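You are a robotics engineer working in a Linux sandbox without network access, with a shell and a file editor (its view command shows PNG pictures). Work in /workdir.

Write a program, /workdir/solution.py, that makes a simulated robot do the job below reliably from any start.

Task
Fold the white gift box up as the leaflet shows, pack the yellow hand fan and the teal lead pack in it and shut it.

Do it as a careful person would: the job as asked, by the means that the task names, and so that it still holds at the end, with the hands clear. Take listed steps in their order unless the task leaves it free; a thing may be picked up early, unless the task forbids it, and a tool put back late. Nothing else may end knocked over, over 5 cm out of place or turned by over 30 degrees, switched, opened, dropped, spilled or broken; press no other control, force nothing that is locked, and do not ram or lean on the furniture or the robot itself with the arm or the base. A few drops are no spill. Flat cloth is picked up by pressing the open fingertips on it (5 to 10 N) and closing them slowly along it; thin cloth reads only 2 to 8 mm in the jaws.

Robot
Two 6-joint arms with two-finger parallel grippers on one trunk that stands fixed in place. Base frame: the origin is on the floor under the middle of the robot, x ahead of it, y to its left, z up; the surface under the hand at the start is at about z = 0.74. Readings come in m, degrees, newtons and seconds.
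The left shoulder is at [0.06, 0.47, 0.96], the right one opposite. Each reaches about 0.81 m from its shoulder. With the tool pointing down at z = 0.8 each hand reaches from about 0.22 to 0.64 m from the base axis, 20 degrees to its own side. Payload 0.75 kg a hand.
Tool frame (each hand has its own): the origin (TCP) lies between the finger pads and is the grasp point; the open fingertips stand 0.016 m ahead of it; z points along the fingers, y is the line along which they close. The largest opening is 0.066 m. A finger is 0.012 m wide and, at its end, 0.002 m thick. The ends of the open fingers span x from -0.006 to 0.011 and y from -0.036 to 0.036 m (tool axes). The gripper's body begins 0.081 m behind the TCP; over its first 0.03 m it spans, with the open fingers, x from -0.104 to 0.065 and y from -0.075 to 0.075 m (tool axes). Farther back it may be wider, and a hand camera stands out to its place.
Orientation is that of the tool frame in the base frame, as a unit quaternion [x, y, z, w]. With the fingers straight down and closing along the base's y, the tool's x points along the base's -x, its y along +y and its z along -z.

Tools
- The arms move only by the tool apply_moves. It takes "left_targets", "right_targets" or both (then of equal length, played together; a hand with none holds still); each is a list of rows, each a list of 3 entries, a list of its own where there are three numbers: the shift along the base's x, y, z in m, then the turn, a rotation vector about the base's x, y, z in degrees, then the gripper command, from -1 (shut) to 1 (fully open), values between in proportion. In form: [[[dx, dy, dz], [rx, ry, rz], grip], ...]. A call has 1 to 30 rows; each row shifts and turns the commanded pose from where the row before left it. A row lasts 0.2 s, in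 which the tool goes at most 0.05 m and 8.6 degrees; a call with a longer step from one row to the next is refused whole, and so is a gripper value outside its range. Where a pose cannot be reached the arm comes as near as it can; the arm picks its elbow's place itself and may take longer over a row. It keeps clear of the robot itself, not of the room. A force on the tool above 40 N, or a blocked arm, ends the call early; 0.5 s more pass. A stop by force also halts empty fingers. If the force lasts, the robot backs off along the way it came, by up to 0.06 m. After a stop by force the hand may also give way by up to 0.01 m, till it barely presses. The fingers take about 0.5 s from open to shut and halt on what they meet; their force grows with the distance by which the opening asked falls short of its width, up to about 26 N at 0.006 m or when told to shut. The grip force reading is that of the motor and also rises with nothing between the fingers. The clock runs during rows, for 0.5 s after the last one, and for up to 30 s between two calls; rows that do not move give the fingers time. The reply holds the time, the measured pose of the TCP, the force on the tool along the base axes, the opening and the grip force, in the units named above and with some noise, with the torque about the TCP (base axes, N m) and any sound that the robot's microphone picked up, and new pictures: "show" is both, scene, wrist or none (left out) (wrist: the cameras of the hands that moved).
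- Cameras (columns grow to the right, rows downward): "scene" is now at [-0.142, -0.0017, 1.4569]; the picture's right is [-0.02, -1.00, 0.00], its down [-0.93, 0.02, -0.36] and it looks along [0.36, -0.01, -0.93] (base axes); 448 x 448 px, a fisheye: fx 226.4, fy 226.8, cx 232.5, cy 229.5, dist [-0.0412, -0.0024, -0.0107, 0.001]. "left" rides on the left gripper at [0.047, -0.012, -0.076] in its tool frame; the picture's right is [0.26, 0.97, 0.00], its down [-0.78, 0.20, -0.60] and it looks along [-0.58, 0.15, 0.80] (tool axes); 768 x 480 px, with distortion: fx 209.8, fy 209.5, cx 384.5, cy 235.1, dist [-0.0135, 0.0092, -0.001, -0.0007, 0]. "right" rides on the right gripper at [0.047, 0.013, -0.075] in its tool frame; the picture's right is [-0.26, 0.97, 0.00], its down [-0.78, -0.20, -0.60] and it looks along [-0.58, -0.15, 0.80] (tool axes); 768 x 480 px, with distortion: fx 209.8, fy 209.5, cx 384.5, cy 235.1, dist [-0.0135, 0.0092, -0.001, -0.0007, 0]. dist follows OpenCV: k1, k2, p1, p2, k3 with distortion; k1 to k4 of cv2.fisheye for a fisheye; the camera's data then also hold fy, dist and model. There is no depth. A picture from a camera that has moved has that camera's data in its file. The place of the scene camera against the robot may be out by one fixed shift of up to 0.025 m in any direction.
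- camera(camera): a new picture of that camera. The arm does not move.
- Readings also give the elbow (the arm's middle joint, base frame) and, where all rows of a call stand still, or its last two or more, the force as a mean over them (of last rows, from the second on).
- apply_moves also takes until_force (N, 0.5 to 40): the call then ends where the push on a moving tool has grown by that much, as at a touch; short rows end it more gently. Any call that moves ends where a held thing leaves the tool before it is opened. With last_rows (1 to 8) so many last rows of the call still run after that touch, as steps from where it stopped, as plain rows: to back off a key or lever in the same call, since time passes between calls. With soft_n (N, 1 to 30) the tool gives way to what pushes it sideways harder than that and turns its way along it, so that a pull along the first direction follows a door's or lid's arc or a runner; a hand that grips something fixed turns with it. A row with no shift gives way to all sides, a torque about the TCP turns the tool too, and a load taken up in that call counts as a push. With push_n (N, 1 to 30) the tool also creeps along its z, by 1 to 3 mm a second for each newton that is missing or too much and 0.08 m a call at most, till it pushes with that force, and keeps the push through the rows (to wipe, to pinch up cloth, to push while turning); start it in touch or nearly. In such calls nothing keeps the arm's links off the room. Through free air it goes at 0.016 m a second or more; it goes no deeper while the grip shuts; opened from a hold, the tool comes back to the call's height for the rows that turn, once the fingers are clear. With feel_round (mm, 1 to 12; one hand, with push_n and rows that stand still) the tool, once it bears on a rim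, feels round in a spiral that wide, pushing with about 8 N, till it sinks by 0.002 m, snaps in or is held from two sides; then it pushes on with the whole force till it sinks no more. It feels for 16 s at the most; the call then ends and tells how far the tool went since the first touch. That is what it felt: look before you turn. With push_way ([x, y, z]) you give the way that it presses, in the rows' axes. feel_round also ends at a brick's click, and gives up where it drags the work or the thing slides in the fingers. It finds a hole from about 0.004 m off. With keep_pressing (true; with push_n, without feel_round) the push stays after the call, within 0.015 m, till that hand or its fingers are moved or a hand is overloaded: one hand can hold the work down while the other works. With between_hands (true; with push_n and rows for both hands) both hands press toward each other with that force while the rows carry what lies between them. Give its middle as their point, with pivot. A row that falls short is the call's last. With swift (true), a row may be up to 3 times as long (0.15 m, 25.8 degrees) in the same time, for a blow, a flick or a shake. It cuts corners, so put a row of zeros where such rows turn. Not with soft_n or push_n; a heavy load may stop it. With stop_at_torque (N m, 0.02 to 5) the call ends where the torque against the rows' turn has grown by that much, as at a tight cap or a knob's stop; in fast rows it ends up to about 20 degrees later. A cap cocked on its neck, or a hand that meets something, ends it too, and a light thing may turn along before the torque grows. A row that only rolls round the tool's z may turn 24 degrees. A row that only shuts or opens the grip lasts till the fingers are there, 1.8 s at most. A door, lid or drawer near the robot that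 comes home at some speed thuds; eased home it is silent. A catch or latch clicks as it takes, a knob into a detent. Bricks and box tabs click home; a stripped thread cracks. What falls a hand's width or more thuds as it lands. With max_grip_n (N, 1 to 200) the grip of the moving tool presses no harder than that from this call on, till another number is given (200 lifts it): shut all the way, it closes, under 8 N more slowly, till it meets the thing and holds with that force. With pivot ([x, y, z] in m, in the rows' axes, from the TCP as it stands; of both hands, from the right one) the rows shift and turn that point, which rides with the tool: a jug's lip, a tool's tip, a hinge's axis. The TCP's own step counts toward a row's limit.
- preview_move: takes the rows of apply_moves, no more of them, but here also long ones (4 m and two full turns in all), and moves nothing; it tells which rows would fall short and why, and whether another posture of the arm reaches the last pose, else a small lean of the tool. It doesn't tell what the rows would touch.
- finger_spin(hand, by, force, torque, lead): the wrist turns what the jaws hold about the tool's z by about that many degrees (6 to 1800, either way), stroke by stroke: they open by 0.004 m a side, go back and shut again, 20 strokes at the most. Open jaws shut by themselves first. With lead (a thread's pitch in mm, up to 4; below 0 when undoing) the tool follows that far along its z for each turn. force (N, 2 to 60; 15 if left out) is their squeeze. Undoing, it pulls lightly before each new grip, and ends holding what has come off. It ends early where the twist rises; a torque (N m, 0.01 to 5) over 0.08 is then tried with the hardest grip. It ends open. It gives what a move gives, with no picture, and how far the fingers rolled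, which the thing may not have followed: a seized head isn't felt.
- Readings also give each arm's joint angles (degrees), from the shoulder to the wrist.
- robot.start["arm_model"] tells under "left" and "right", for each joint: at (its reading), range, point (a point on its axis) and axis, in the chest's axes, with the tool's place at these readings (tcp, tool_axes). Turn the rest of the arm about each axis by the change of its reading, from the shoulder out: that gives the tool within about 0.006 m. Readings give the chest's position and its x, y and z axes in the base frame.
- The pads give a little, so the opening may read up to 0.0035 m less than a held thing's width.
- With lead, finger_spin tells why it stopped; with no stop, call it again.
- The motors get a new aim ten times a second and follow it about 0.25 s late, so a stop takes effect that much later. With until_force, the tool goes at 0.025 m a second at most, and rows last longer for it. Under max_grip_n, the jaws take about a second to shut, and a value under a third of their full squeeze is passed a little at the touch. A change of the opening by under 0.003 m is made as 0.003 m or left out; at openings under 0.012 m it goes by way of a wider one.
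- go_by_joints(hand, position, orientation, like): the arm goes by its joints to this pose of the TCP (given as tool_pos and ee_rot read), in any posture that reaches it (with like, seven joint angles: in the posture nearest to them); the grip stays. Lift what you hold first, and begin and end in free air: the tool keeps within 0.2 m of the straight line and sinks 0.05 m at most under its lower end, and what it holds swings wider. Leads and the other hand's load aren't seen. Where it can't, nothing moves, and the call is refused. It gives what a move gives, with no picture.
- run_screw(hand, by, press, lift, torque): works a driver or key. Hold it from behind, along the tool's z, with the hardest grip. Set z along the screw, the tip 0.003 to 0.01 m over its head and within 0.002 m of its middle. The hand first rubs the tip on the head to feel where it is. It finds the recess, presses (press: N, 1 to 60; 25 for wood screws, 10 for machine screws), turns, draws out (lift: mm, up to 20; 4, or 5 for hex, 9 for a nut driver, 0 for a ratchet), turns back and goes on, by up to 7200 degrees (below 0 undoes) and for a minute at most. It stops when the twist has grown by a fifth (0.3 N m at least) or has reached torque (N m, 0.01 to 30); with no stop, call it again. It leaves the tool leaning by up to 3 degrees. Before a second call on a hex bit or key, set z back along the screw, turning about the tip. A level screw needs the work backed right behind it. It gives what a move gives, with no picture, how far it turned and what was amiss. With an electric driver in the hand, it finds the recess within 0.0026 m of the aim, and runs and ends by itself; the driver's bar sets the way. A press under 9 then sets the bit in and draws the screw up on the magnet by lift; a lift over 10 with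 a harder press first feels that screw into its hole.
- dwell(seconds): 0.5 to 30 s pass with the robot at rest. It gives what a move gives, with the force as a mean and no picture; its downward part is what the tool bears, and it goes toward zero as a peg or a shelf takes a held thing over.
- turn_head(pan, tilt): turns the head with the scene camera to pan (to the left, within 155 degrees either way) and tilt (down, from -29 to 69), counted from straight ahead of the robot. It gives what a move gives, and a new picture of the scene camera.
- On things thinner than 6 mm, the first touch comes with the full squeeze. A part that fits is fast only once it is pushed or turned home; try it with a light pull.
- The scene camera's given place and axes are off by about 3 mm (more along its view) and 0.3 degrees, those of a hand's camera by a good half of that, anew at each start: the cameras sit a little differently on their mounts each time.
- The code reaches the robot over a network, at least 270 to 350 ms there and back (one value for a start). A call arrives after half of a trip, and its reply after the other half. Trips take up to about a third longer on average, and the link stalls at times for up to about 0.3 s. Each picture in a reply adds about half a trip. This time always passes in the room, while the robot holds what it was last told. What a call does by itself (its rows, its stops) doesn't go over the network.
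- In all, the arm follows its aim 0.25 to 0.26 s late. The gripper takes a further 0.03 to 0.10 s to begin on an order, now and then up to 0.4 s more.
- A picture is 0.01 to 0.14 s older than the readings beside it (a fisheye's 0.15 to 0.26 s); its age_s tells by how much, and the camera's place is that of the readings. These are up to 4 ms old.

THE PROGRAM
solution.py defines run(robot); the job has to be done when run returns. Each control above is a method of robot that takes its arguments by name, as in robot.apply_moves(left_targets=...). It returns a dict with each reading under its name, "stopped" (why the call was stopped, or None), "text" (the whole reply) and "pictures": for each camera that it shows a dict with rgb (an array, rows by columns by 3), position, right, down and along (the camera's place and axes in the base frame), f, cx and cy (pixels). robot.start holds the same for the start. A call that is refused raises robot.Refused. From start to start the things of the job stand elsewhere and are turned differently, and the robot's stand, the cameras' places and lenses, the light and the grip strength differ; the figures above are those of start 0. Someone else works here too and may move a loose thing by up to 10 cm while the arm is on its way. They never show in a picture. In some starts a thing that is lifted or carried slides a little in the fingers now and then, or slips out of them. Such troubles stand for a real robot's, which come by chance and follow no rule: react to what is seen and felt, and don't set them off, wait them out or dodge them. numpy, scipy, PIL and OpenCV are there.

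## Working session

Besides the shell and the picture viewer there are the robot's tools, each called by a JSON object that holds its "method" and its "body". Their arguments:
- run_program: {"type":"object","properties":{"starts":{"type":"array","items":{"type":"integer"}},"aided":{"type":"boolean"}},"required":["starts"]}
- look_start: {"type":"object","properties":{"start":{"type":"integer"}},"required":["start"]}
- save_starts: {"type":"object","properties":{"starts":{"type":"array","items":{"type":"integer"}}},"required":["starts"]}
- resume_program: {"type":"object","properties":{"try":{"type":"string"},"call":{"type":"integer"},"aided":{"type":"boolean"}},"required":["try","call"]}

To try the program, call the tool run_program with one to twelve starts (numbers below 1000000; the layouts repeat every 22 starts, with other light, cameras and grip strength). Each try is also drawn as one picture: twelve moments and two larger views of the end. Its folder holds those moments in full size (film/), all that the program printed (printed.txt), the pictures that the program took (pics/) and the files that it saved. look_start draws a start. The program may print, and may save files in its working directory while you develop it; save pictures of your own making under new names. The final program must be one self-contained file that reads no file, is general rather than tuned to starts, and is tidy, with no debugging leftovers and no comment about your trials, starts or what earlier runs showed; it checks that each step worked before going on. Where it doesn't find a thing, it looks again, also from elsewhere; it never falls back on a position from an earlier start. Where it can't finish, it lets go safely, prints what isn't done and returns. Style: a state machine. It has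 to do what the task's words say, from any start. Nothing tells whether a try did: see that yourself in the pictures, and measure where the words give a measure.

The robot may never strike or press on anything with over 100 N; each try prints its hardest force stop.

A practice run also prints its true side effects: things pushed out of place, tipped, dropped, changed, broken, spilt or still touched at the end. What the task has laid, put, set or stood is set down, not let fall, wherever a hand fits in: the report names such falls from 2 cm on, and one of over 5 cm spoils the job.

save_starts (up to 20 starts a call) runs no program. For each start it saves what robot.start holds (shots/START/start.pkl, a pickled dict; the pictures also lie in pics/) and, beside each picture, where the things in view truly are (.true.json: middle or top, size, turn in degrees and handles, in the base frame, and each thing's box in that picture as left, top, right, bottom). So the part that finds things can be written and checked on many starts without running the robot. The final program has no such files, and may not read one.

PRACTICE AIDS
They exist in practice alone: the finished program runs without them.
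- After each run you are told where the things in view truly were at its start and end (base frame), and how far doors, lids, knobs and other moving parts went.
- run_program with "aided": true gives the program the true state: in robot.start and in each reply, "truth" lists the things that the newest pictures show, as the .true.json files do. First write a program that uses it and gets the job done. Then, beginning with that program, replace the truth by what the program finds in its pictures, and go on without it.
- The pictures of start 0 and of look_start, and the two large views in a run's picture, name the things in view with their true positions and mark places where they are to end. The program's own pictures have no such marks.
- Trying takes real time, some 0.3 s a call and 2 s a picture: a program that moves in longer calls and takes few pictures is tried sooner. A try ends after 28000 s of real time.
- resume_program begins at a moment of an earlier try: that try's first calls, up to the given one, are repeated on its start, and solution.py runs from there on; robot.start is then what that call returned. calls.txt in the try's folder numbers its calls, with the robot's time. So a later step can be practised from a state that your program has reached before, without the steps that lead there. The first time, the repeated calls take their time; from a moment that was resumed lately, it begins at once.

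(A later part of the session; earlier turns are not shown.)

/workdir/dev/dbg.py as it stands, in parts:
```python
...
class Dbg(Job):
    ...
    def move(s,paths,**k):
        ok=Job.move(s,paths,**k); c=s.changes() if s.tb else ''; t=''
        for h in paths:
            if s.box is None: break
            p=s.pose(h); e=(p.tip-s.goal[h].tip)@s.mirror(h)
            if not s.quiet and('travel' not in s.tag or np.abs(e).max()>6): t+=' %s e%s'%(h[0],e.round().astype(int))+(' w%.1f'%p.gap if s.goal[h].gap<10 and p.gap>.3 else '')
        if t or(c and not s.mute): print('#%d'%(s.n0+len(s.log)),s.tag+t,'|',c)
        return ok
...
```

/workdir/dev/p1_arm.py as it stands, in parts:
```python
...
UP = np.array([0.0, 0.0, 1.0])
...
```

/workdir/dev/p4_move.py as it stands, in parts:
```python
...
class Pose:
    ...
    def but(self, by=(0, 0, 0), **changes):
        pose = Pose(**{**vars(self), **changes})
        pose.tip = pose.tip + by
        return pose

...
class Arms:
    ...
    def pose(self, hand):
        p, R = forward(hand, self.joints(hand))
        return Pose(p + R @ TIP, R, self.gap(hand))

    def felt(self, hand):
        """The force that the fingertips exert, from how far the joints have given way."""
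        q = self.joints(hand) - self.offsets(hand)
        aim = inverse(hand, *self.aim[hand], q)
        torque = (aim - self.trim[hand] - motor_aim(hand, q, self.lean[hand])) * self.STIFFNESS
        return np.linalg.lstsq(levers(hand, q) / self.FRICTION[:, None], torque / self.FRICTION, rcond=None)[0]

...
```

```bash
cd /workdir; cat mk; cat dev/p3_see.py
```

```text
#!/bin/bash
cd /workdir/dev; cat "$@" > ../solution.py; python3 -m py_compile ../solution.py
# ---------------------------------------------------------------- seeing

def is_mat(c):
    return (c[..., 1] > 1.3 * c[..., 0] + 3) & (c[..., 1] > 1.02 * c[..., 2]) & (c[..., 0] < 95)


def is_card(c, white):
    return (c[..., 0] > 0.78 * c[..., 1]) & (c[..., 2] > 0.68 * c[..., 1]) & (c[..., 1] > 0.36 * white)


class View:
    """One picture, with the camera's pose as it was read and as it is reckoned to be."""

    def __init__(self, name, reply):
        picture = reply['pictures'][name]
        self.name, self.lens = name, picture
        self.rgb = cv2.GaussianBlur(np.asarray(picture['rgb'], np.float32), (0, 0), 0.7)
        u, _, v = np.linalg.svd(np.array([picture['right'], picture['down'], picture['along']]).T)
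        self.read = (np.array(picture['position']) * 1000, u @ v)
        self.at, self.axes = self.read
        self.joints = joint_readings(reply, name) if name in HANDS else None
        self.slack = np.zeros(6)
        self.white = 170.0

    def corrected(self, error):
        """The camera's pose, given the errors of the joints' zeros and of its mount."""
        at, axes = self.read
        if self.joints is None:
            return at + error[:3], to_matrix(error[3:]) @ axes
        p0, R0 = forward(self.name, self.joints)
        p, R = forward(self.name, self.joints + error[:6])
        return p + R @ ((at - p0) @ R0 + error[6:9]), R @ to_matrix(error[9:]) @ R0.T @ axes

    def locate(self, error):
        at, axes = self.corrected(error)
        self.at, self.axes = at + self.slack[:3], to_matrix(self.slack[3:]) @ axes

    def pixels(self, points):
        return self.through_lens((np.asarray(points) - self.at) @ self.axes)

    def through_lens(self, q):
        d = self.lens['dist']
        if self.lens['model'] == 'fisheye':
            r = np.hypot(q[..., 0], q[..., 1]) + 1e-9
            angle = np.arctan2(r, q[..., 2])
            k = angle * np.polyval([d[3], d[2], d[1], d[0], 1], angle ** 2) / r
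            x, y = q[..., 0] * k, q[..., 1] * k
        else:
            depth = np.maximum(q[..., 2], 0.01)
            a, b = q[..., 0] / depth, q[..., 1] / depth
            r2 = np.minimum(a * a + b * b, 9)
            k = np.polyval([d[4], d[1], d[0], 1], r2)
            x = a * k + 2 * d[2] * a * b + d[3] * (r2 + 2 * a * a)
            y = b * k + d[2] * (r2 + 2 * b * b) + 2 * d[3] * a * b
        return np.stack([self.lens['cx'] + self.lens['f'] * x, self.lens['cy'] + self.lens['fy'] * y], -1)

    def colours(self, pixels):
        pixels = np.clip(pixels, -50, 2000).astype(np.float32)
        return cv2.remap(self.rgb, pixels[..., 0], pixels[..., 1], cv2.INTER_LINEAR)

    def from_above(self, xs, ys, height):
        x, y = np.meshgrid(xs, ys, indexing='ij')
        return self.colours(self.pixels(np.stack([x, y, np.full_like(x, TABLE + height)], -1)))


def joint_readings(reply, hand):
    return np.array(reply[hand + '_joint angles'])[[0, 1, 3, 4, 5, 6]]


def find_blank(view):
    """Rough place of the flat blank in a picture of the scene camera, or None."""
    step, reach = 4.0, 85
    xs, ys = np.arange(-200, 1000, step), np.arange(-700, 700, step)
    top = view.from_above(xs, ys, CARD)
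    mat = is_mat(top)
    card = is_card(top, 170) & (cv2.blur(mat.astype(np.float32), (61, 61)) > 0.03)
    evidence = card.astype(np.float32) - mat
    best = (0.45, None)
    for yaw in range(-180, 180, 3):
        shape = np.zeros((2 * reach + 1, 2 * reach + 1), np.uint8)
        for *_, outline in PANELS.values():
            cv2.fillPoly(shape, [np.round((outline @ rot_z(yaw)[:2, :2].T)[:, ::-1] / step + reach).astype(np.int32)], 1)
        pattern = 2.0 * shape - cv2.dilate(shape, np.ones((13, 13)))
        score = cv2.matchTemplate(evidence, pattern.astype(np.float32), cv2.TM_CCORR) / np.abs(pattern).sum()
        i, j = np.unravel_index(score.argmax(), score.shape)
        if score[i, j] > best[0]:
            best = (score[i, j], Box([xs[i + reach], ys[j + reach], yaw]))
    return best[1]


def fingertip_pixels(views):
    """The near corners of the two open fingertips, from several pictures of one hand's camera."""
    view = views[0]
    lightest = np.max([v.rgb[..., 1] for v in views], axis=0)
    found = []
    for s in (1, -1):
        guess = np.round(fingertip_guess(view, s, np.zeros(12))).astype(int)
        patch = lightest[guess[1] - 16:guess[1] + 17, guess[0] - 16:guess[0] + 17]
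        patch = cv2.resize(patch, None, fx=4, fy=4, interpolation=cv2.INTER_LINEAR)
        dark, light = np.percentile(patch, (4, 70))
        v, u = np.nonzero(patch < (dark + light) / 2)
        outward = (-0.7 * s, -0.7) if s * SIDE[view.name] < 0 else (-0.25 * s, -0.97)
        k = np.argmax(u * outward[0] + v * outward[1])
        clear = light > 2.2 * dark and 4 < u[k] < 128 and 4 < v[k] < 128
        found.append(guess - 16 + (np.array([u[k], v[k]]) + 0.5) / 4 - 0.5 if clear else None)
    return found


def fingertip_guess(view, s, error):
    p, R = forward(view.name, view.joints + error[:6])
    at, axes = view.corrected(error)
    return view.through_lens((p + R @ [8.5, 33.0 * s, 16.0] - at) @ axes)


def model_edges(view, frames):
    """The edge samples in view: their numbers, places, pixels, pixel normals, and whether card lies behind."""
    R = np.array([frames[name][0] for name in NAMES])[EDGE_PANEL]
    at = np.einsum('nij,nj->ni', R, EDGE_AT) + np.array([frames[name][1] for name in NAMES])[EDGE_PANEL]
    out, face = np.einsum('nij,nj->ni', R, EDGE_OUT), R[:, :, 2]
    facing = (face * unit(view.at - at)).sum(1)
    at = at + face * np.sign(facing)[:, None] * CARD / 2
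    pixel = view.pixels(at)
    along = unit(view.pixels(at + np.cross(face, out)) - pixel)
    normal = view.pixels(at + out) - pixel
    normal = unit(normal - along * (normal * along).sum(1)[:, None])
    height, width = view.rgb.shape[:2]
    distance = np.linalg.norm(at - view.at, axis=1)
    seen = ((np.abs(facing) > 0.12) & ((at - view.at) @ view.axes[:, 2] > 0.3 * distance)
            & (pixel > 4).all(1) & (pixel < [width - 5, height - 5]).all(1))
    k = np.nonzero(seen)[0]
    aside = unit(out[k] - unit(at[k] - view.at) * (out[k] * unit(at[k] - view.at)).sum(1)[:, None]) * 3
    hidden = first_hit(frames, view.at, at[k]) < 1 - 8 / distance[k]
    behind = first_hit(frames, view.at, at[k] + aside) < np.inf
    k, behind = k[~hidden], behind[~hidden]
    return k, at[k], pixel[k], normal[k], behind


def match_edges(view, frames, reach):
    """For each edge sample, where the picture shows the edge: number, place, normal and miss in pixels."""
    k, at, pixel, normal, behind = model_edges(view, frames)
    k, at, pixel, normal = k[~behind], at[~behind], pixel[~behind], normal[~behind]
    if not len(k):
        return k, at, normal, np.zeros(0)
    steps = np.arange(-reach - 4, reach + 4.1, 0.5)
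    profile = view.colours(pixel[:, None] + steps[:, None] * normal[:, None])
    drop = profile[:, 6:-10, 0] - profile[:, 10:-6, 0]
    drop *= is_card(profile[:, :-16], view.white) & is_mat(profile[:, 16:])
    rows, best = np.arange(len(k)), drop.argmax(1)
    good = (drop[rows, best] > 15) & (best > 0) & (best < drop.shape[1] - 1)
    best = np.clip(best, 1, drop.shape[1] - 2)
    a, b, c = drop[rows, best - 1], drop[rows, best], drop[rows, best + 1]
    miss = steps[8:-8][best] + 0.25 * (a - c) / np.minimum(a - 2 * b + c, -1e-6) * ((a > 0) & (c > 0))
    return k[good], at[good], normal[good], miss[good]


class Sight:
    """Fits the box model to pictures, and learns on the way how far the arms and cameras are out."""

    PRIOR = {'left': [1.5, 1.5, 1.5, 3, 3, 3, 2, 2, 2, 0.25, 0.25, 0.25], 'scene': [15, 15, 15, 0.3, 0.3, 0.3]}
    PRIOR['right'] = PRIOR['left']
    SLACK = np.array([0.7, 0.7, 0.7, 0.12, 0.12, 0.12])

    def __init__(self):
        self.error = {name: np.zeros(len(prior)) for name, prior in self.PRIOR.items()}
        self.fingertips = {}

    def _camera_slope(self, view):
        """How the camera's pose changes with each error."""
        error = self.error[view.name]
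        at, axes = view.corrected(error)
        moved = [view.corrected(error + 0.01 * e) for e in np.eye(len(error))]
        return np.array([np.r_[a - at, to_vector(R @ axes.T)] for a, R in moved]).T / 0.01

    def _fingertip_rows(self, hand):
        view, found = self.fingertips[hand]
        error = self.error[hand]
        for s, pixel in zip((1, -1), found):
            if pixel is not None:
                guess = fingertip_guess(view, s, error)
                yield np.array([fingertip_guess(view, s, error + 0.01 * e) - guess for e in np.eye(12)]).T / 0.01, pixel - guess

    def fit(self, views, box, reaches, place_doubt=(30, 30, 10), fold_doubt=None, learn=False):
        """Moves box onto the pictures. Gives the edge points that agree, per panel."""
        start, fold_doubt = box.copy(), fold_doubt or {}
        names = list(self.PRIOR) if learn else []
        doubt = [place_doubt, [fold_doubt.get(name, 0.01) for name in FOLDS]]
        doubt += [self.PRIOR[name] for name in names] + [self.SLACK] * len(views)
        ends = np.cumsum([len(d) for d in doubt])
        span = [slice(end - len(d), end) for end, d in zip(ends, doubt)]
        weight = 1 / np.concatenate(doubt) ** 2
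        for reach in reaches:
            off = [box.place - start.place, [box.folds[name] - start.folds[name] for name in FOLDS]]
            off = np.concatenate(off + [self.error[name] for name in names] + [v.slack for v in views])
            frames, slopes, misses, panels = box.frames(), [], [], []
            for view, own in zip(views, span[-len(views):]):
                view.locate(self.error[view.name])
                k, at, normal, miss = match_edges(view, frames, reach)
                pixel = view.pixels(at)
                shift = np.stack([((view.pixels(at + 0.1 * e) - pixel) * normal).sum(1) / 0.1 for e in np.eye(3)], 1)

                def turn(centre):
                    return np.radians(np.cross(at - centre, shift))

                slope = np.zeros((len(k), len(off)))
                slope[:, :3] = np.c_[shift[:, :2], turn(box.point(0, 0, 0))[:, 2]]
                for j, name in enumerate(FOLDS):
                    R, t = frames[name]
                    axis = R @ np.cross(PANELS[name][2], UP)
                    slope[:, 3 + j] = turn(R @ PANELS[name][1] + t) @ axis * CARRIES[EDGE_PANEL[k], j]
                slope[:, own] = -np.c_[shift, turn(view.at)]
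                if learn:
                    slope[:, span[2 + names.index(view.name)]] = slope[:, own] @ self._camera_slope(view)
                slopes.append(slope), misses.append(miss), panels.append(EDGE_PANEL[k])
            slope, miss, panels = np.vstack(slopes), np.concatenate(misses), np.concatenate(panels)
            fixed, pull = np.diag(weight), -weight * off
            for hand in self.fingertips if learn else ():
                block = span[2 + names.index(hand)]
                for rows, gap in self._fingertip_rows(hand):
                    fixed[block, block] += rows.T @ rows / 0.7 ** 2
                    pull[block] += rows.T @ gap / 0.7 ** 2
            step = np.zeros(len(off))
            for scale in np.geomspace(reach, max(reach / 8, 0.6), 6):
                trust = 1 / (1 + ((miss - slope @ step) / scale) ** 2) ** 2
                step = np.linalg.solve(fixed + (slope.T * trust) @ slope, pull + slope.T @ (trust * miss))
            box.place += step[:3]
            for name, change in zip(FOLDS, step[span[1]]):
                box.folds[name] += change
            for name, block in zip(names, span[2:]):
                self.error[name] = self.error[name] + step[block]
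            for view, own in zip(views, span[-len(views):]):
                view.slack = view.slack + step[own]
        for view in views:
            view.locate(self.error[view.name])
        agree = panels[np.abs(miss - slope @ step) < 1.2]
        return {name: int((agree == i).sum()) for i, name in enumerate(NAMES)}
```

```bash
cd /workdir; cat dev/dry.py dev/viewer.py dev/ov.py dev/state.py; ls runs | tail -20; ls runs/029_start2 runs/029_start2/film; cat shots/2/pics/000_scene.true.json | head -c 5000
```

```text
"""dry.py x,y,yaw|all step,step [eyes] [moves] : kinematic dry run, reports reach and clearance, draws the end pose of moves"""
import sys,os
exec(open(os.path.dirname(os.path.abspath(__file__))+'/viewer.py').read().split("if __name__")[0])
for f in('p5_hands','p6_job','dbg')+tuple(os.environ.get('X','').split()): exec(open(f'{D}/{f}.py').read())
LAY=[(365,-142,-29),(305,-15,-31),(312,18,4),(331,29,-7),(338,-105,30),(341,78,-24),(259,34,-14),(337,9,-9),(296,-35,-16),(299,-58,-15),(323,2,-30),(291,80,13),(318,58,-6),(332,-47,0),(254,22,5),(297,-46,2),(283,-63,-4),(281,18,-10),(287,-13,-6),(329,-56,24),(282,-70,-24),(286,-5,-23)]
class Dry(Job):
    def __init__(s,place):
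        s.box=Box(place); s.ims=[]; s.t=0; s.n=0; s.eyes=''; s.only=None; s.headroom=120; s.shape=None; s.mute=False; s.near='right'
        s.goal={h:Pose([310,SIDE[h]*130+np.clip(place[1],-60,60),850],rot_x(-SIDE[h]*30)@rot_z(-SIDE[h]*50)@tool_axes(-UP,Y),66) for h in HANDS}; s.q={h:s.goal[h].joints(h) for h in HANDS}
        s.reply={'text':'click','stopped':None}
    def pose(s,h): return s.goal[h]
    def settle(s,*a): pass
    def gap(s,h): return max(s.goal[h].gap,1)
    def felt(s,h): return s.goal[h].force
    def call(s,*a,**k): pass
    def look(s,*a,**k): return dict.fromkeys(NAMES,50)
    def move(s,paths,step=30,turn=7,rest=0,**k):
        tag=caller(); s.n+=1; W={}; free='travel' in tag or 'let_go' in tag
        paths={h:p if isinstance(p,list) else [p] for h,p in paths.items()}
        B=box_solids(s.shape if s.shape and not free else s.box)
        for i in range(max(map(len,paths.values()))):
            legs={h:(s.goal[h],p[min(i,len(p)-1)]) for h,p in paths.items()}
            n=1+int(max(max(np.linalg.norm(b.tip-a.tip)/step,np.linalg.norm(to_vector(b.axes@a.axes.T))/turn) for a,b in legs.values())); s.t+=n*.2
            for j in range(1,n+1):
                for h,(a,b) in legs.items():
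                    s.goal[h]=a.toward(b,j/n); q=s.goal[h].joints(h,s.q[h])
                    if q is None: W[h+' UNREACH']=s.goal[h].tip; continue
                    if (q<JOINT_MIN).any() or (q>JOINT_MAX).any() or np.abs(q-s.q[h]).max()>60: W[h+' LIMIT']=q.round()
                    if q[4]<15: W[h+' singular']=min(W.get(h+' singular',99),round(q[4]))
                    if q[2]<30: W[h+' stretched']=round(q[2])
                    s.q[h]=q
                if (j==n or j%3==0) and not s.mute:
                    S={h:hand_solids(s.goal[h],h) for h in HANDS}
                    hits=[('L'+a,'R'+b,d) for a,b,d in near(S['left'],S['right'],24)]
                    for h in paths:
                        hits+=[(h[0]+a,b,d) for a,b,d in near(S[h],ROOM,22) if not(b=='table' and(a[0]=='f' or d>12))]
                        if free: hits+=[(h[0]+a,b,d) for a,b,d in near(S[h],B,3) if not(a[0]=='f' and b=='floor')]
                    for a,b,d in hits: W[a+'/'+b]=min(W.get(a+'/'+b,99),d)
        s.t+=0.9+rest*.2
        for h in HANDS if not s.mute else():
            for a,b,d in near(hand_solids(s.goal[h],h),B,5):
                if a[0]!='f' or a=='fore' or (d<.01 and os.environ.get('F')): W[h[0]+a+'/'+b]=d
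        if W and not s.mute: print(' ',s.n,tag,str(W).replace("'",'').replace('array',''))
        if(s.only is None and not free) or s.n in(s.only or()): s.ims+=[draw(s.shape if s.shape and not free else s.box,s.goal,s.box.axes@EYES[e],text='%d %s'%(s.n,tag),size=(260,240),scale=.6) for e in s.eyes if not s.mute]
        if free: s.shape=None
        return True
if __name__=='__main__':
    a=sys.argv[1]
    for place in LAY if a=='all' else [LAY[int(i)] for i in a.split(',')]:
        m=Dry(place); m.eyes=sys.argv[3] if len(sys.argv)>3 else ''; print(LAY.index(place),place)
        if len(sys.argv)>4: m.only=list(map(int,sys.argv[4:]))
        for step in sys.argv[2].split(','): m.mute=step[0]=='_'; eval('m.'+step.lstrip('_').replace(';',',')+('' if step[-1]==')' else '()'))
    print('time',round(m.t))
    if m.ims: sheet(m.ims,5 if len(m.eyes)==1 else 6 if len(m.eyes)==3 else 4)
import os,pickle,sys
D=os.path.dirname(os.path.abspath(__file__))
if 'Pose' not in globals():
    for f in('p1_arm','p2_box','p3_see','p4_move'): exec(open(f'{D}/{f}.py').read())
from scipy.spatial import ConvexHull
def cub(x,y,z): return np.array([[a,b,c] for a in x for b in y for c in z],float)
def parts(gap):
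    P={}
    for s in(1,-1):
        P['f%+d'%s]=np.vstack([cub((-3.5,8.5),(0,2),(16,)),cub((-32,32),(5,26),(-50,)),cub((-25,25),(5,22),(-78,))])*[1,s,1]+[0,s*gap/2,0]
    P['rail']=cub((-33,28),(-75,75),(-78,-101)); P['cam']=cub((28,65),(-25,25),(-72,-95)); P['d405']=cub((-104,-33),(-22,22),(-88,-135)); P['body']=cub((-30,30),(-30,30),(-101,-200))
    return P
def hand_solids(pose,hand=None):
    p=pose.tip-pose.axes@TIP; S={k:v@pose.axes.T+p for k,v in parts(pose.gap).items()}
    if hand:
        q=pose.joints(hand,np.array([50,30,90,0,60,0]))
        if q is not None:
            e,w,R,ax=chain(hand,q); c=cub((-25,25),(-25,25),(-25,25)); S['fore']=np.vstack([c+e,c+w])
    return S
def box_solids(box):
    return {n:np.vstack([np.c_[PANELS[n][3],np.full(len(PANELS[n][3]),z)] for z in(-.75,.75)])@R.T+t for n,(R,t) in box.frames().items()}
def dist(A,B):
    """GJK-like (Frank-Wolfe) distance between convex point sets; 0 when they overlap"""
    x=A.mean(0)-B.mean(0); S=[]
    from scipy.optimize import nnls
    for i in range(30):
        s=A[np.argmin(A@x)]-B[np.argmax(B@x)]
        if x@x-x@s<1e-2*max(np.linalg.norm(x),1e-3): break
        S.append(s); M=np.array(S).T; w,_=nnls(np.vstack([M,np.full(len(S),1e4)]),np.r_[0,0,0,1e4]); x=M@w/w.sum(); S=[a for a,b in zip(S,w) if b>0]
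        if x@x<1e-4: return 0.
    return float(np.linalg.norm(x))
def near(A,B,lim=6):
    out=[]
    for a,P in A.items():
        for b,Q in B.items():
            if ((P.min(0)-Q.max(0)>lim)|(Q.min(0)-P.max(0)>lim)).any(): continue
            d=dist(P,Q)
            if d<lim: out.append((a,b,round(d,1)))
    return out
ROOM={'table':cub((100,800),(-700,700),(700,740)),'plate':cub((-100,180),(-600,600),(810,830))}
def draw(box,poses,eye,centre=None,size=(330,300),scale=0.8,text=''):
    eye=unit(eye); r=unit(np.cross(UP if abs(eye[2])<.99 else [1,0,0],eye)); u=np.cross(eye,r); c=box.point(20,0,80) if centre is None else centre
    im=np.full((size[1],size[0],3),(60,110,60),np.uint8); Z=np.full(im.shape[:2],-1e9)
    S=[(v,(255,255,255) if 'ear' not in n and 'wing' not in n else (200,220,255)) for n,v in box_solids(box).items()]+[(cub((100,180),(-300,300),(810,830)),(60,60,60))]
    for h,p in poses.items(): S+=[(v,((230,120,90) if h=='left' else (90,120,230)) if k[0]=='f' and k!='fore' else (130,130,140)) for k,v in hand_solids(p,h).items()]
    for v,col in S:
        H=ConvexHull(v,qhull_options='QJ'); q=np.c_[size[0]/2+(v-c)@r*scale,size[1]/2-(v-c)@u*scale,(v-c)@eye]
        for t,e in zip(H.simplices,H.equations):
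            if e[:3]@eye<=1e-3: continue
            m=np.zeros(im.shape[:2],np.uint8); cv2.fillConvexPoly(m,np.round(q[t,:2]*8).astype(np.int32),1,shift=3); yy,xx=np.nonzero(m)
            if not len(yy): continue
            try: k=np.linalg.solve(np.c_[q[t,:2],np.ones(3)],q[t,2])
            except Exception: continue
            z=np.clip(k[0]*xx+k[1]*yy+k[2],q[t,2].min(),q[t,2].max()); ok=z>Z[yy,xx]; Z[yy[ok],xx[ok]]=z[ok]
            im[yy[ok],xx[ok]]=np.array(col)*(0.62+0.38*(e[:3]@unit(eye+0.7*u+0.4*r)))
    cv2.putText(im,text,(3,12),0,.4,(255,255,0)); return im
def sheet(ims,cols,name='/workdir/v.png'):
    ims=ims+[np.zeros_like(ims[0])]*(-len(ims)%cols)
    cv2.imwrite(name,np.vstack([np.hstack(ims[i:i+cols]) for i in range(0,len(ims),cols)])[...,::-1])
def logged(l):
    r=l['r']; P={}
    for h in HANDS:
        p,R=forward(h,joint_readings(r,h)+l['error'][h][:6]); P[h]=Pose(p+R@TIP,R,r[h+'_width']*1000)
    b=Box(np.array(l['tb'][:3],float)+l.get('gauge',0),{n:l['tf'].get(n,0) for n in FOLDS}); return b,P
EYES={'f':[-1,0,0.001],'l':[0,1,0.001],'r':[0,-1,0.001],'t':[0,0,1],'a':[-1,0.8,0.8],'b':[-1,-0.8,0.8],'c':[0.6,1,0.7],'k':[1,0,0.001]}
if __name__=='__main__':
    import glob
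    L=pickle.load(open(sorted(glob.glob(f'/workdir/runs/{sys.argv[1]}*'))[-1]+'/log.pkl','rb')); ims=[]
    for a in sys.argv[3:]:
        for i in (range(*map(int,a.split(':'))) if ':' in a else [int(a)]):
            l=[l for k,l in enumerate(L) if l.get('n',k+1)==i][0]; b,P=logged(l)
            ims+=[draw(b,P,b.axes@EYES[e],text='%d %s'%(i,l['tag'])) for e in sys.argv[2]]
    sheet(ims,4 if len(sys.argv[2])!=3 else 3)
"""ov.py RUN n[:hand].. : wrist picture of call n with the model drawn in (gauge-corrected truth)"""
import sys,glob
exec(open('/workdir/dev/viewer.py').read().split("if __name__")[0])
L=pickle.load(open(sorted(glob.glob(f'/workdir/runs/{sys.argv[1]}*'))[-1]+'/log.pkl','rb')); ims=[]
for a in sys.argv[2:]:
    n,_,c=a.partition(':'); l=[l for l in L if l['n']==int(n)][0]
    for h in l['r']['pictures']:
        if c and h[0]!=c[0]: continue
        v=View(h,l['r']); v.locate(l['error'][h]); st=pickle.loads(l['state']); b=Box(**st['box']) if 'own' in c or l['tb'] is None else logged(l)[0]
        im=(255*(l['r']['pictures'][h]['rgb']/255)**.75).astype(np.uint8); k=2 if 'z' not in c else 4; im=cv2.resize(im,None,fx=k,fy=k,interpolation=cv2.INTER_CUBIC)
        if 'raw' not in c:
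          for p in model_edges(v,b.frames())[2]: cv2.circle(im,tuple(np.round((p+.5)*k-.5).astype(int)),1,(255,0,0),-1)
        if h=='scene': im=cv2.resize(im[70*k:270*k,72*k:392*k],(768,480))
        else:
            im=im[::-1,::-1]
            im=cv2.resize(im,(768,480),interpolation=cv2.INTER_AREA) if 'z' not in c else cv2.resize(im[130*k:370*k,192*k:576*k],(768,480),interpolation=cv2.INTER_AREA)
        im=im.copy(); cv2.putText(im,f"{n} {h} {l['tag']}",(3,14),0,.5,(255,255,0)); ims.append(im)
sheet(ims,min(2,len(ims)))
import sys,pickle,glob,base64
L=pickle.load(open(sorted(glob.glob(f'/workdir/runs/{sys.argv[1]}*'))[-1]+'/log.pkl','rb'))
l=[l for l in L if l['n']==int(sys.argv[2])][0]
open('/workdir/dev/st.py','w').write('STATE=(%r,%d)\n'%(base64.b64encode(l['state']),l['n'])); print(l['tag'],l['r']['time_s'])
020_start2
020_start21
020_start8
021_start18
021_start5
021_start6
022_start0
022_start14
022_start4
023_start0
023_start14
023_start2
024_start14
024_start2
025_start14
025_start2
026_start2
027_start2
028_start2
029_start2
runs/029_start2:
calls.txt
film
film.png
log.pkl
pics
printed.txt
solution.py

runs/029_start2/film:
00_220s.png
01_235s.png
02_235s.png
03_248s.png
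04_262s.png
05_262s.png
06_276s.png
07_276s.png
08_291s.png
09_308s.png
10_308s.png
11_312s.png
{"time_s": 0.0, "things": [{"name": "white gift box", "centre": [0.312, 0.018, 0.741], "size": [0.236, 0.107, 0.002], "yaw": -86.0, "tilt": 0, "foot_top_z": [0.74, 0.742], "box": [243, 292, 310, 335]}, {"name": "yellow hand fan", "centre": [0.448, 0.446, 0.774], "size": [0.188, 0.06, 0.067], "yaw": -15.0, "tilt": 0, "foot_top_z": [0.74, 0.807], "box": [175, 244, 205, 270]}, {"name": "white gift box inside", "top": [0.316, 0.018, 0.742], "size": [0.197, 0.081], "yaw": -86.0}, {"name": "teal lead pack", "centre": [0.44, -0.285, 0.751], "size": [0.09, 0.024, 0.022], "yaw": -155.0, "tilt": 0, "foot_top_z": [0.74, 0.762], "box": [344, 290, 362, 314]}, {"name": "white gift box left back ear", "centre": [0.393, 0.163, 0.741], "handles": [[0.388, 0.181, 0.741]], "moves": "turns", "axis": [1.0, 0.06, 0.0], "pivot": [0.397, 0.14, 0.741], "now": 0.0, "shut_open": [90.0, 0.0], "box": [241, 280, 255, 294]}, {"name": "white gift box left lid wing", "centre": [0.484, 0.167, 0.741], "handles": [[0.492, 0.199, 0.741]], "moves": "turns", "axis": [1.0, 0.06, 0.0], "pivot": [0.485, 0.139, 0.741], "now": 0.0, "shut_open": [90.0, 0.0], "box": [245, 262, 262, 280]}, {"name": "white gift box left inner wall", "centre": [0.298, 0.253, 0.741], "handles": [[0.296, 0.282, 0.741]], "moves": "turns", "axis": [1.0, 0.06, 0.0], "pivot": [0.3, 0.216, 0.741], "now": 0.0, "shut_open": [90.0, 0.0], "box": [204, 286, 231, 311]}, {"name": "white gift box right outer wall", "centre": [0.322, -0.138, 0.741], "moves": "turns", "axis": [-1.0, -0.06, 0.0], "pivot": [0.32, -0.1, 0.741], "now": -0.0, "shut_open": [90.0, 0.0], "box": [305, 306, 328, 337]}, {"name": "white gift box right back ear", "centre": [0.41, -0.116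, 0.741], "handles": [[0.407, -0.134, 0.741]], "moves": "turns", "axis": [-1.0, -0.06, 0.0], "pivot": [0.411, -0.092, 0.741], "now": 0.0, "shut_open": [90.0, 0.0], "box": [308, 291, 322, 310]}, {"name": "white gift box left wall top", "centre": [0.3, 0.214, 0.741], "moves": "turns", "axis": [1.0, 0.06, 0.0], "pivot": [0.301, 0.211, 0.741], "now": 0.0, "shut_open": [90.0, 0.0]}, {"name": "white gift box back wall", "centre": [0.403, 0.024, 0.741], "moves": "turns", "axis": [0.06, -1.0, 0.0], "pivot": [0.366, 0.021, 0.741], "now": -0.0, "shut_open": [90.0, 0.0], "box": [251, 277, 311, 310]}, {"name": "white gift box right wall top", "centre": [0.324, -0.177, 0.741], "moves": "turns", "axis": [-1.0, -0.06, 0.0], "pivot": [0.324, -0.175, 0.741], "now": 0.0, "shut_open": [90.0, 0.0]}, {"name": "white gift box left outer wall", "centre": [0.303, 0.174, 0.741], "moves": "turns", "axis": [1.0, 0.06, 0.0], "pivot": [0.305, 0.136, 0.741], "now": -0.0, "shut_open": [90.0, 0.0], "box": [223, 289, 251, 317]}, {"name": "white gift box right front ear", "centre": [0.232, -0.127, 0.741], "handles": [[0.237, -0.144, 0.741]], "moves": "turns", "axis": [-1.0, -0.06, 0.0], "pivot": [0.228, -0.103, 0.741], "now": -0.0, "shut_open": [90.0, 0.0], "box": [301, 330, 317, 347]}, {"name": "white gift box front wall", "centre": [0.222, 0.013, 0.741], "moves": "turns", "axis": [-0.06, 1.0, 0.0], "pivot": [0.259, 0.015, 0.741], "now": -0.0, "shut_open": [90.0, 0.0], "box": [241, 313, 306, 346]}, {"name": "white gift box right inner wall", "centre": [0.327, -0.216, 0.741], "handles": [[0.329, -0.246, 0.741]], "moves": "turns", "axis": [-1.0, -0.06, 0.0], "pivot": [0.325, -0.18, 0.741], "now": 0.0, "shut_open": [90.0, 0.0], "box": [323, 308, 347, 339]}]}
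```

```bash
cd /workdir; cat runs/029_start2/printed.txt; cat runs/028_start2/printed.txt; cat runs/027_start2/printed.txt | tail -30
```

```text
#104 roll_side l e[-1  1 -2] | 
#105 roll_side l e[-1  1 -4] | front=70 lfe=79 li=40 lo=63 lt=6
#106 roll_side l e[ 0  1 -3] | lbe=90 lfe=90 li=45 lo=90
#107 roll_side l e[-2 -4 -1] | box=(375,-2,4.0,0) lbe=100 lfe=104 li=56 lo=95 lt=10
#108 roll_side l e[-4 -3 -1] | li=77 lt=14
#109 roll_side l e[-2 -4 -2] | lbe=90 lfe=90 li=100 lo=90
#110 roll_side l e[-3 -3 -3] | li=123
#111 roll_side l e[-1 -2 -1] | li=128 lt=29
#112 roll_side l e[ 0 -1  0] | lt=43
  !! 113 stopped in row 2 (left hand): the held thing left the tool; the commanded pose is now the measured one []
#113 roll_side l e[0 0 0] w7.7 | lt=51
<run_path>.Trouble: a move was stopped: stopped in row 2 (left hand): the held thing left the tool; the commanded pose is now the measured one ['body:969', 'roll_side:900', 'sure:682']
real 36 (375, -2, 4.0, 0) back=63 front=70 lbe=90 lfe=90 li=127 lo=90 lt=51 lw=88 lid=-74 rbe=76 rfe=69 rw=81
#84 ears | box=(379,-3,3.0,0) front=80
#85 ears | back=67 box=(374,-4,3.0,1) front=88 lfe=71 rfe=71
#86 ears | box=(374,-3,3.0,1) lfe=132
#87 ears | box=(375,-4,3.0,1) lfe=72
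#88 ears | box=(374,-6,3.0,1) lfe=70 rfe=132
#89 ears | box=(376,-4,3.0,1) lfe=72 rfe=72
#90 ears | box=(378,-4,3.0,12) front=83 lfe=69 rfe=69
  look 91 t257 [380.  -7.   3.] err [-2.1 -1.1  0.6] 251 front=81/83(1) back=53/66(23) lid=-74/-75(13) lfe=70/69(1) lbe=78/76(9) rfe=70/69(1) rbe=78/76(8)
#92 travel<hold | back=65 box=(377,-4,3.0,8)
#93 hold<side r e[-2  3 -2] | box=(376,-4,3.0,0)
#95 scoop<side l e[-3 -1 -1] | 
  . edge [-3.  72.8 -0.6]
#96 scoop<side l e[-4 -2 -4] | li=40 lo=6 lt=16
#97 scoop<side l e[ 1  3 -3] | li=60 lo=4 lt=14
#98 scoop<side l e[ 1  0 -1] w0.8 | li=70 lo=6 lt=12
#99 side l e[-1 -1 -5] w1.0 | box=(376,-4,4.0,0) li=54 lo=27 lt=8
#100 side l e[-2 -1 -7] w1.0 | box=(375,-3,4.0,0) front=74 lfe=76 li=35 lo=54 lt=4
#101 side l e[-1  2 -9] w0.8 | box=(375,-3,4.0,1) front=72 lbe=89 lfe=89 li=16 lo=88 lt=1
#102 side l e[-3 -4 -6] w1.0 | box=(375,-3,4.0,0) lbe=76 lfe=72 li=35 lo=48 lt=3
#103 side l e[ 1 -1  0] | lfe=69 lo=41
#104 side l e[-1  0 -3] | front=70 lbe=79 lfe=81 li=47 lo=69 lt=6
#105 side l e[ 0  1 -3] | lbe=87 lfe=88 li=67 lo=86 lt=11
#106 side l e[ 0  1 -2] | box=(375,-2,4.0,0) lbe=90 lfe=90 li=85 lo=90 lt=15
#107 side l e[ 0  1 -2] | lbe=88 lfe=88 li=106 lo=86
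#108 side l e[ 1  1 -2] | li=127 lo=90 lt=13
#109 side l e[ 0  1 -1] | lbe=90 lfe=90 lt=34
#110 side l e[0 0 0] | lt=44
#111 side l e[ 1  0 -1] w7.5 | lt=50
#112  l e[1 3 0] w5.5 | lt=53
#113  l e[1 3 3] w5.5 | 
#114  l e[0 3 0] w5.5 | li=125 lt=55
#115  l e[ 1  0 -2] | lbe=76 lfe=71 li=74 lo=50 lt=30
real 128 (375, -2, 4.0, 0) back=64 front=69 lbe=76 lfe=71 li=74 lo=50 lt=30 lw=88 lid=-74 rbe=76 rfe=69 rw=81
#84 ears | box=(379,-3,3.0,0)
#85 ears | back=67 box=(374,-4,3.0,1) front=88 lfe=77 rfe=77
#86 ears | box=(374,-3,2.0,1) lfe=143
#87 ears | box=(375,-5,3.0,1) lfe=76
  !! 88 None ['right hand out of reach, approached as far as the arm can: row 11 (row 11: joint 6 at its end (1 is at the shoulder); short by 0.0 m and 3.0 degrees)']
#88 ears | back=65 box=(374,-7,3.0,1) rfe=137
<run_path>.Trouble: a move was stopped: None ['body:962', 'ears:865', 'sure:680']
real 33 (374, -7, 3.0, 1) back=65 front=87 lbe=76 lfe=75 lw=88 lid=-75 rbe=76 rfe=137 rw=81
```

View /workdir/runs/029_start2/film.png

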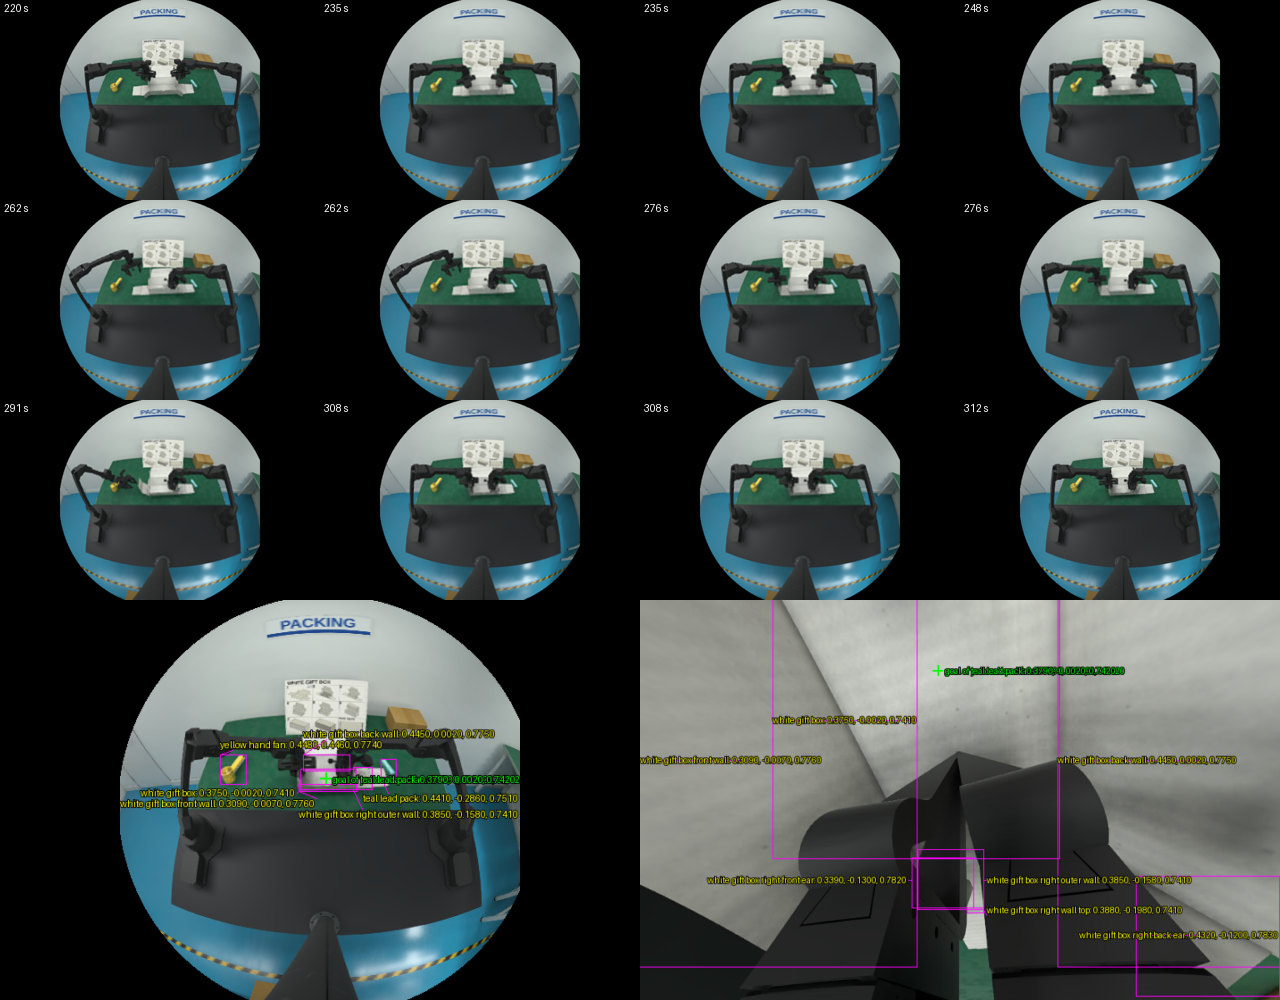

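```bash
cd /workdir/dev; python3 state.py 029_start2 112; cat > b3.py <<'E'
def body(m):
    m.quiet=False; h='left'
    p=m.goal[h].but(force=(0,0,0))
    m.move({h:p.but(gap=0)},rest=4,show='wrist')
    m.move({h:p.but(gap=0)},rest=4,show='wrist')
    for f in (6,12,18,24,30):
        m.move({h:p.but(gap=0,force=-f*UP)},rest=2,show='wrist'); print(m.felt(h),m.reply[h+'_ft_force'],m.reply[h+'_grip_force'])
    p=m.pose(h)
    m.move({h:p.but(gap=0)},rest=2,show='wrist')
    m.move({h:p.but(gap=40)},rest=5,show='wrist')
E
cd ..; ./mk p1_arm.py p2_box.py p3_see.py p4_move.py p5_hands.py p6_job.py st.py dbg.py b3.py; tail -5 runs/029_start2/calls.txt
```

```text
roll_side 309.3
109 303.9 s apply_moves
110 305.7 s apply_moves
111 307.6 s apply_moves
112 309.3 s apply_moves
113 311.5 s apply_moves
```

{"method": "resume_program", "body": {"try": "029_start2", "call": 112, "aided": true}}

```text
start 2: the program ran to its end; ended at 329 s after 9 calls; force stops 0; side effects: gift box is still touched; gift box left inner is still touched; picture: runs/030_start2/film.png
truly, at the start (base frame, m): white gift box middle [0.312, 0.018, 0.741], turned -86.0 degrees; yellow hand fan middle [0.448, 0.446, 0.774], turned -15.0 degrees; white gift box inside top [0.316, 0.018, 0.742], turned -86.0 degrees; teal lead pack middle [0.44, -0.285, 0.751], turned -155.0 degrees; white gift box left back ear middle [0.393, 0.163, 0.741], turned to 0.0 degrees (shut 90.0, open 0.0); white gift box left lid wing middle [0.484, 0.167, 0.741], turned to 0.0 degrees (shut 90.0, open 0.0); white gift box left inner wall middle [0.298, 0.253, 0.741], turned to 0.0 degrees (shut 90.0, open 0.0); white gift box right outer wall middle [0.322, -0.138, 0.741], turned to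 -0.0 degrees (shut 90.0, open 0.0); white gift box right back ear middle [0.41, -0.116, 0.741], turned to 0.0 degrees (shut 90.0, open 0.0); white gift box left wall top middle [0.3, 0.214, 0.741], turned to 0.0 degrees (shut 90.0, open 0.0); white gift box back wall middle [0.403, 0.024, 0.741], turned to -0.0 degrees (shut 90.0, open 0.0); white gift box right wall top middle [0.324, -0.177, 0.741], turned to 0.0 degrees (shut 90.0, open 0.0); white gift box left outer wall middle [0.303, 0.174, 0.741], turned to -0.0 degrees (shut 90.0, open 0.0); white gift box right front ear middle [0.232, -0.127, 0.741], turned to -0.0 degrees (shut 90.0, open 0.0); white gift box front wall middle [0.222, 0.013, 0.741], turned to -0.0 degrees (shut 90.0, open 0.0); white gift box right inner wall middle [0.327, -0.216, 0.741], turned to 0.0 degrees (shut 90.0, open 0.0)
truly, at the end (base frame, m): white gift box middle [0.375, -0.003, 0.741], turned -86.0 degrees; yellow hand fan middle [0.448, 0.446, 0.774], turned -15.0 degrees; white gift box inside top [0.379, -0.002, 0.742], turned -86.0 degrees; teal lead pack middle [0.441, -0.286, 0.751], turned -156.0 degrees; white gift box left outer wall middle [0.367, 0.116, 0.779], turned to 89.7 degrees (shut 90.0, open 0.0); white gift box left inner wall middle [0.368, 0.101, 0.784], turned to 116.7 degrees (shut 90.0, open 0.0); white gift box left wall top middle [0.367, 0.114, 0.818], turned to 45.3 degrees (shut 90.0, open 0.0); white gift box left back ear middle [0.415, 0.116, 0.784], turned to 89.4 degrees (shut 90.0, open 0.0); white gift box left front ear middle [0.323, 0.11, 0.783], turned to 89.4 degrees (shut 90.0, open 0.0); white gift box right back ear middle [0.432, -0.121, 0.783], turned to 76.1 degrees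 (shut 90.0, open 0.0); white gift box right front ear middle [0.337, -0.13, 0.782], turned to 68.6 degrees (shut 90.0, open 0.0); white gift box front wall middle [0.308, -0.007, 0.776], turned to 68.9 degrees (shut 90.0, open 0.0); white gift box back wall middle [0.445, 0.002, 0.775], turned to 63.5 degrees (shut 90.0, open 0.0); white gift box right outer wall middle [0.385, -0.158, 0.741], turned to 0.4 degrees (shut 90.0, open 0.0); white gift box right wall top middle [0.388, -0.198, 0.742], turned to -0.1 degrees (shut 90.0, open 0.0); white gift box left lid wing middle [0.511, 0.118, 0.826], turned to 87.9 degrees (shut 90.0, open 0.0)
truly, parts that move: white gift box left back ear turns from 90 (shut) to 0 (open) degrees: 0 at the start, 0 to 100.1 on the way, 89.4 at the end; white gift box left lid wing turns from 90 (shut) to 0 (open) degrees: 0 at the start, 0 to 87.9 on the way, 87.9 at the end; white gift box left inner wall turns from 90 (shut) to 0 (open) degrees: 0 at the start, 0 to 128.3 on the way, 116.7 at the end; white gift box right outer wall turns from 90 (shut) to 0 (open) degrees: -0 at the start, -0 to 0.4 on the way, 0.4 at the end; white gift box right back ear turns from 90 (shut) to 0 (open) degrees: 0 at the start, 0 to 76.1 on the way, 76.1 at the end; white gift box left wall top turns from 90 (shut) to 0 (open) degrees: 0 at the start, 0 to 55.6 on the way, 45.3 at the end; white gift box back wall turns from 90 (shut) to 0 (open) degrees: -0 at the start, -0 to 63.8 on the way, 63.5 at the end; white gift box right wall top turns from 90 (shut) to 0 (open) degrees: 0 at the start, -0.1 to 0 on the way, -0.1 at the end
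#113  l e[ 1  3 -1] w5.0 | lt=52
#114  l e[ 1  3 -1] w5.0 | box=(375,-3,4.0,0)
#115  l e[ 1  3 -1] w5.0 | 
[  2.1  -2.7 -10.5] [-8.5, 11.7, 12.8] 32.9
#116  l e[ 1  3 -1] w5.0 | 
[  1.4  -2.  -15.1] [1.8, 3.8, 23.5] 32.7
#117  l e[ 1  3 -1] w5.0 | lt=54
[  1.1  -1.7 -18.6] [3.3, 1.5, 27.0] 33.0
#118  l e[ 1  3 -1] w5.0 | front=69 li=125
[  0.4  -1.3 -18. ] [4.4, 4.2, 28.4] 33.0
#119  l e[ 1  3 -1] w5.0 | 
[  0.4  -1.4 -21.1] [5.9, 1.9, 32.5] 33.0
#120  l e[0 0 0] w5.0 | lt=56
#121  l e[0 0 0] | li=117 lt=45
real 27 (375, -3, 4.0, 0) back=64 front=69 lbe=89 lfe=89 li=117 lo=90 lt=45 lw=88 lid=-74 rbe=76 rfe=69 rw=81
```

```bash
cd /workdir/dev; cat > b3.py <<'E'
def body(m):
    m.quiet=False; h='left'
    p=m.goal[h].but(force=(0,0,0))
    m.move({h:p.but(gap=0)},rest=4,show='wrist',max_grip_n=9)
    for f in (8,16,24,30,36):
        m.move({h:p.but(gap=0,force=-f*UP)},rest=2,show='wrist'); print(m.felt(h),m.reply[h+'_ft_force'],m.reply[h+'_grip_force'])
    p=m.pose(h)
    m.move({h:p.but(gap=0)},rest=2,show='wrist')
    m.move({h:p.but(gap=40)},rest=5,show='wrist')
E
cd ..; ./mk p1_arm.py p2_box.py p3_see.py p4_move.py p5_hands.py p6_job.py st.py dbg.py b3.py
```

```text
(no output)
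```

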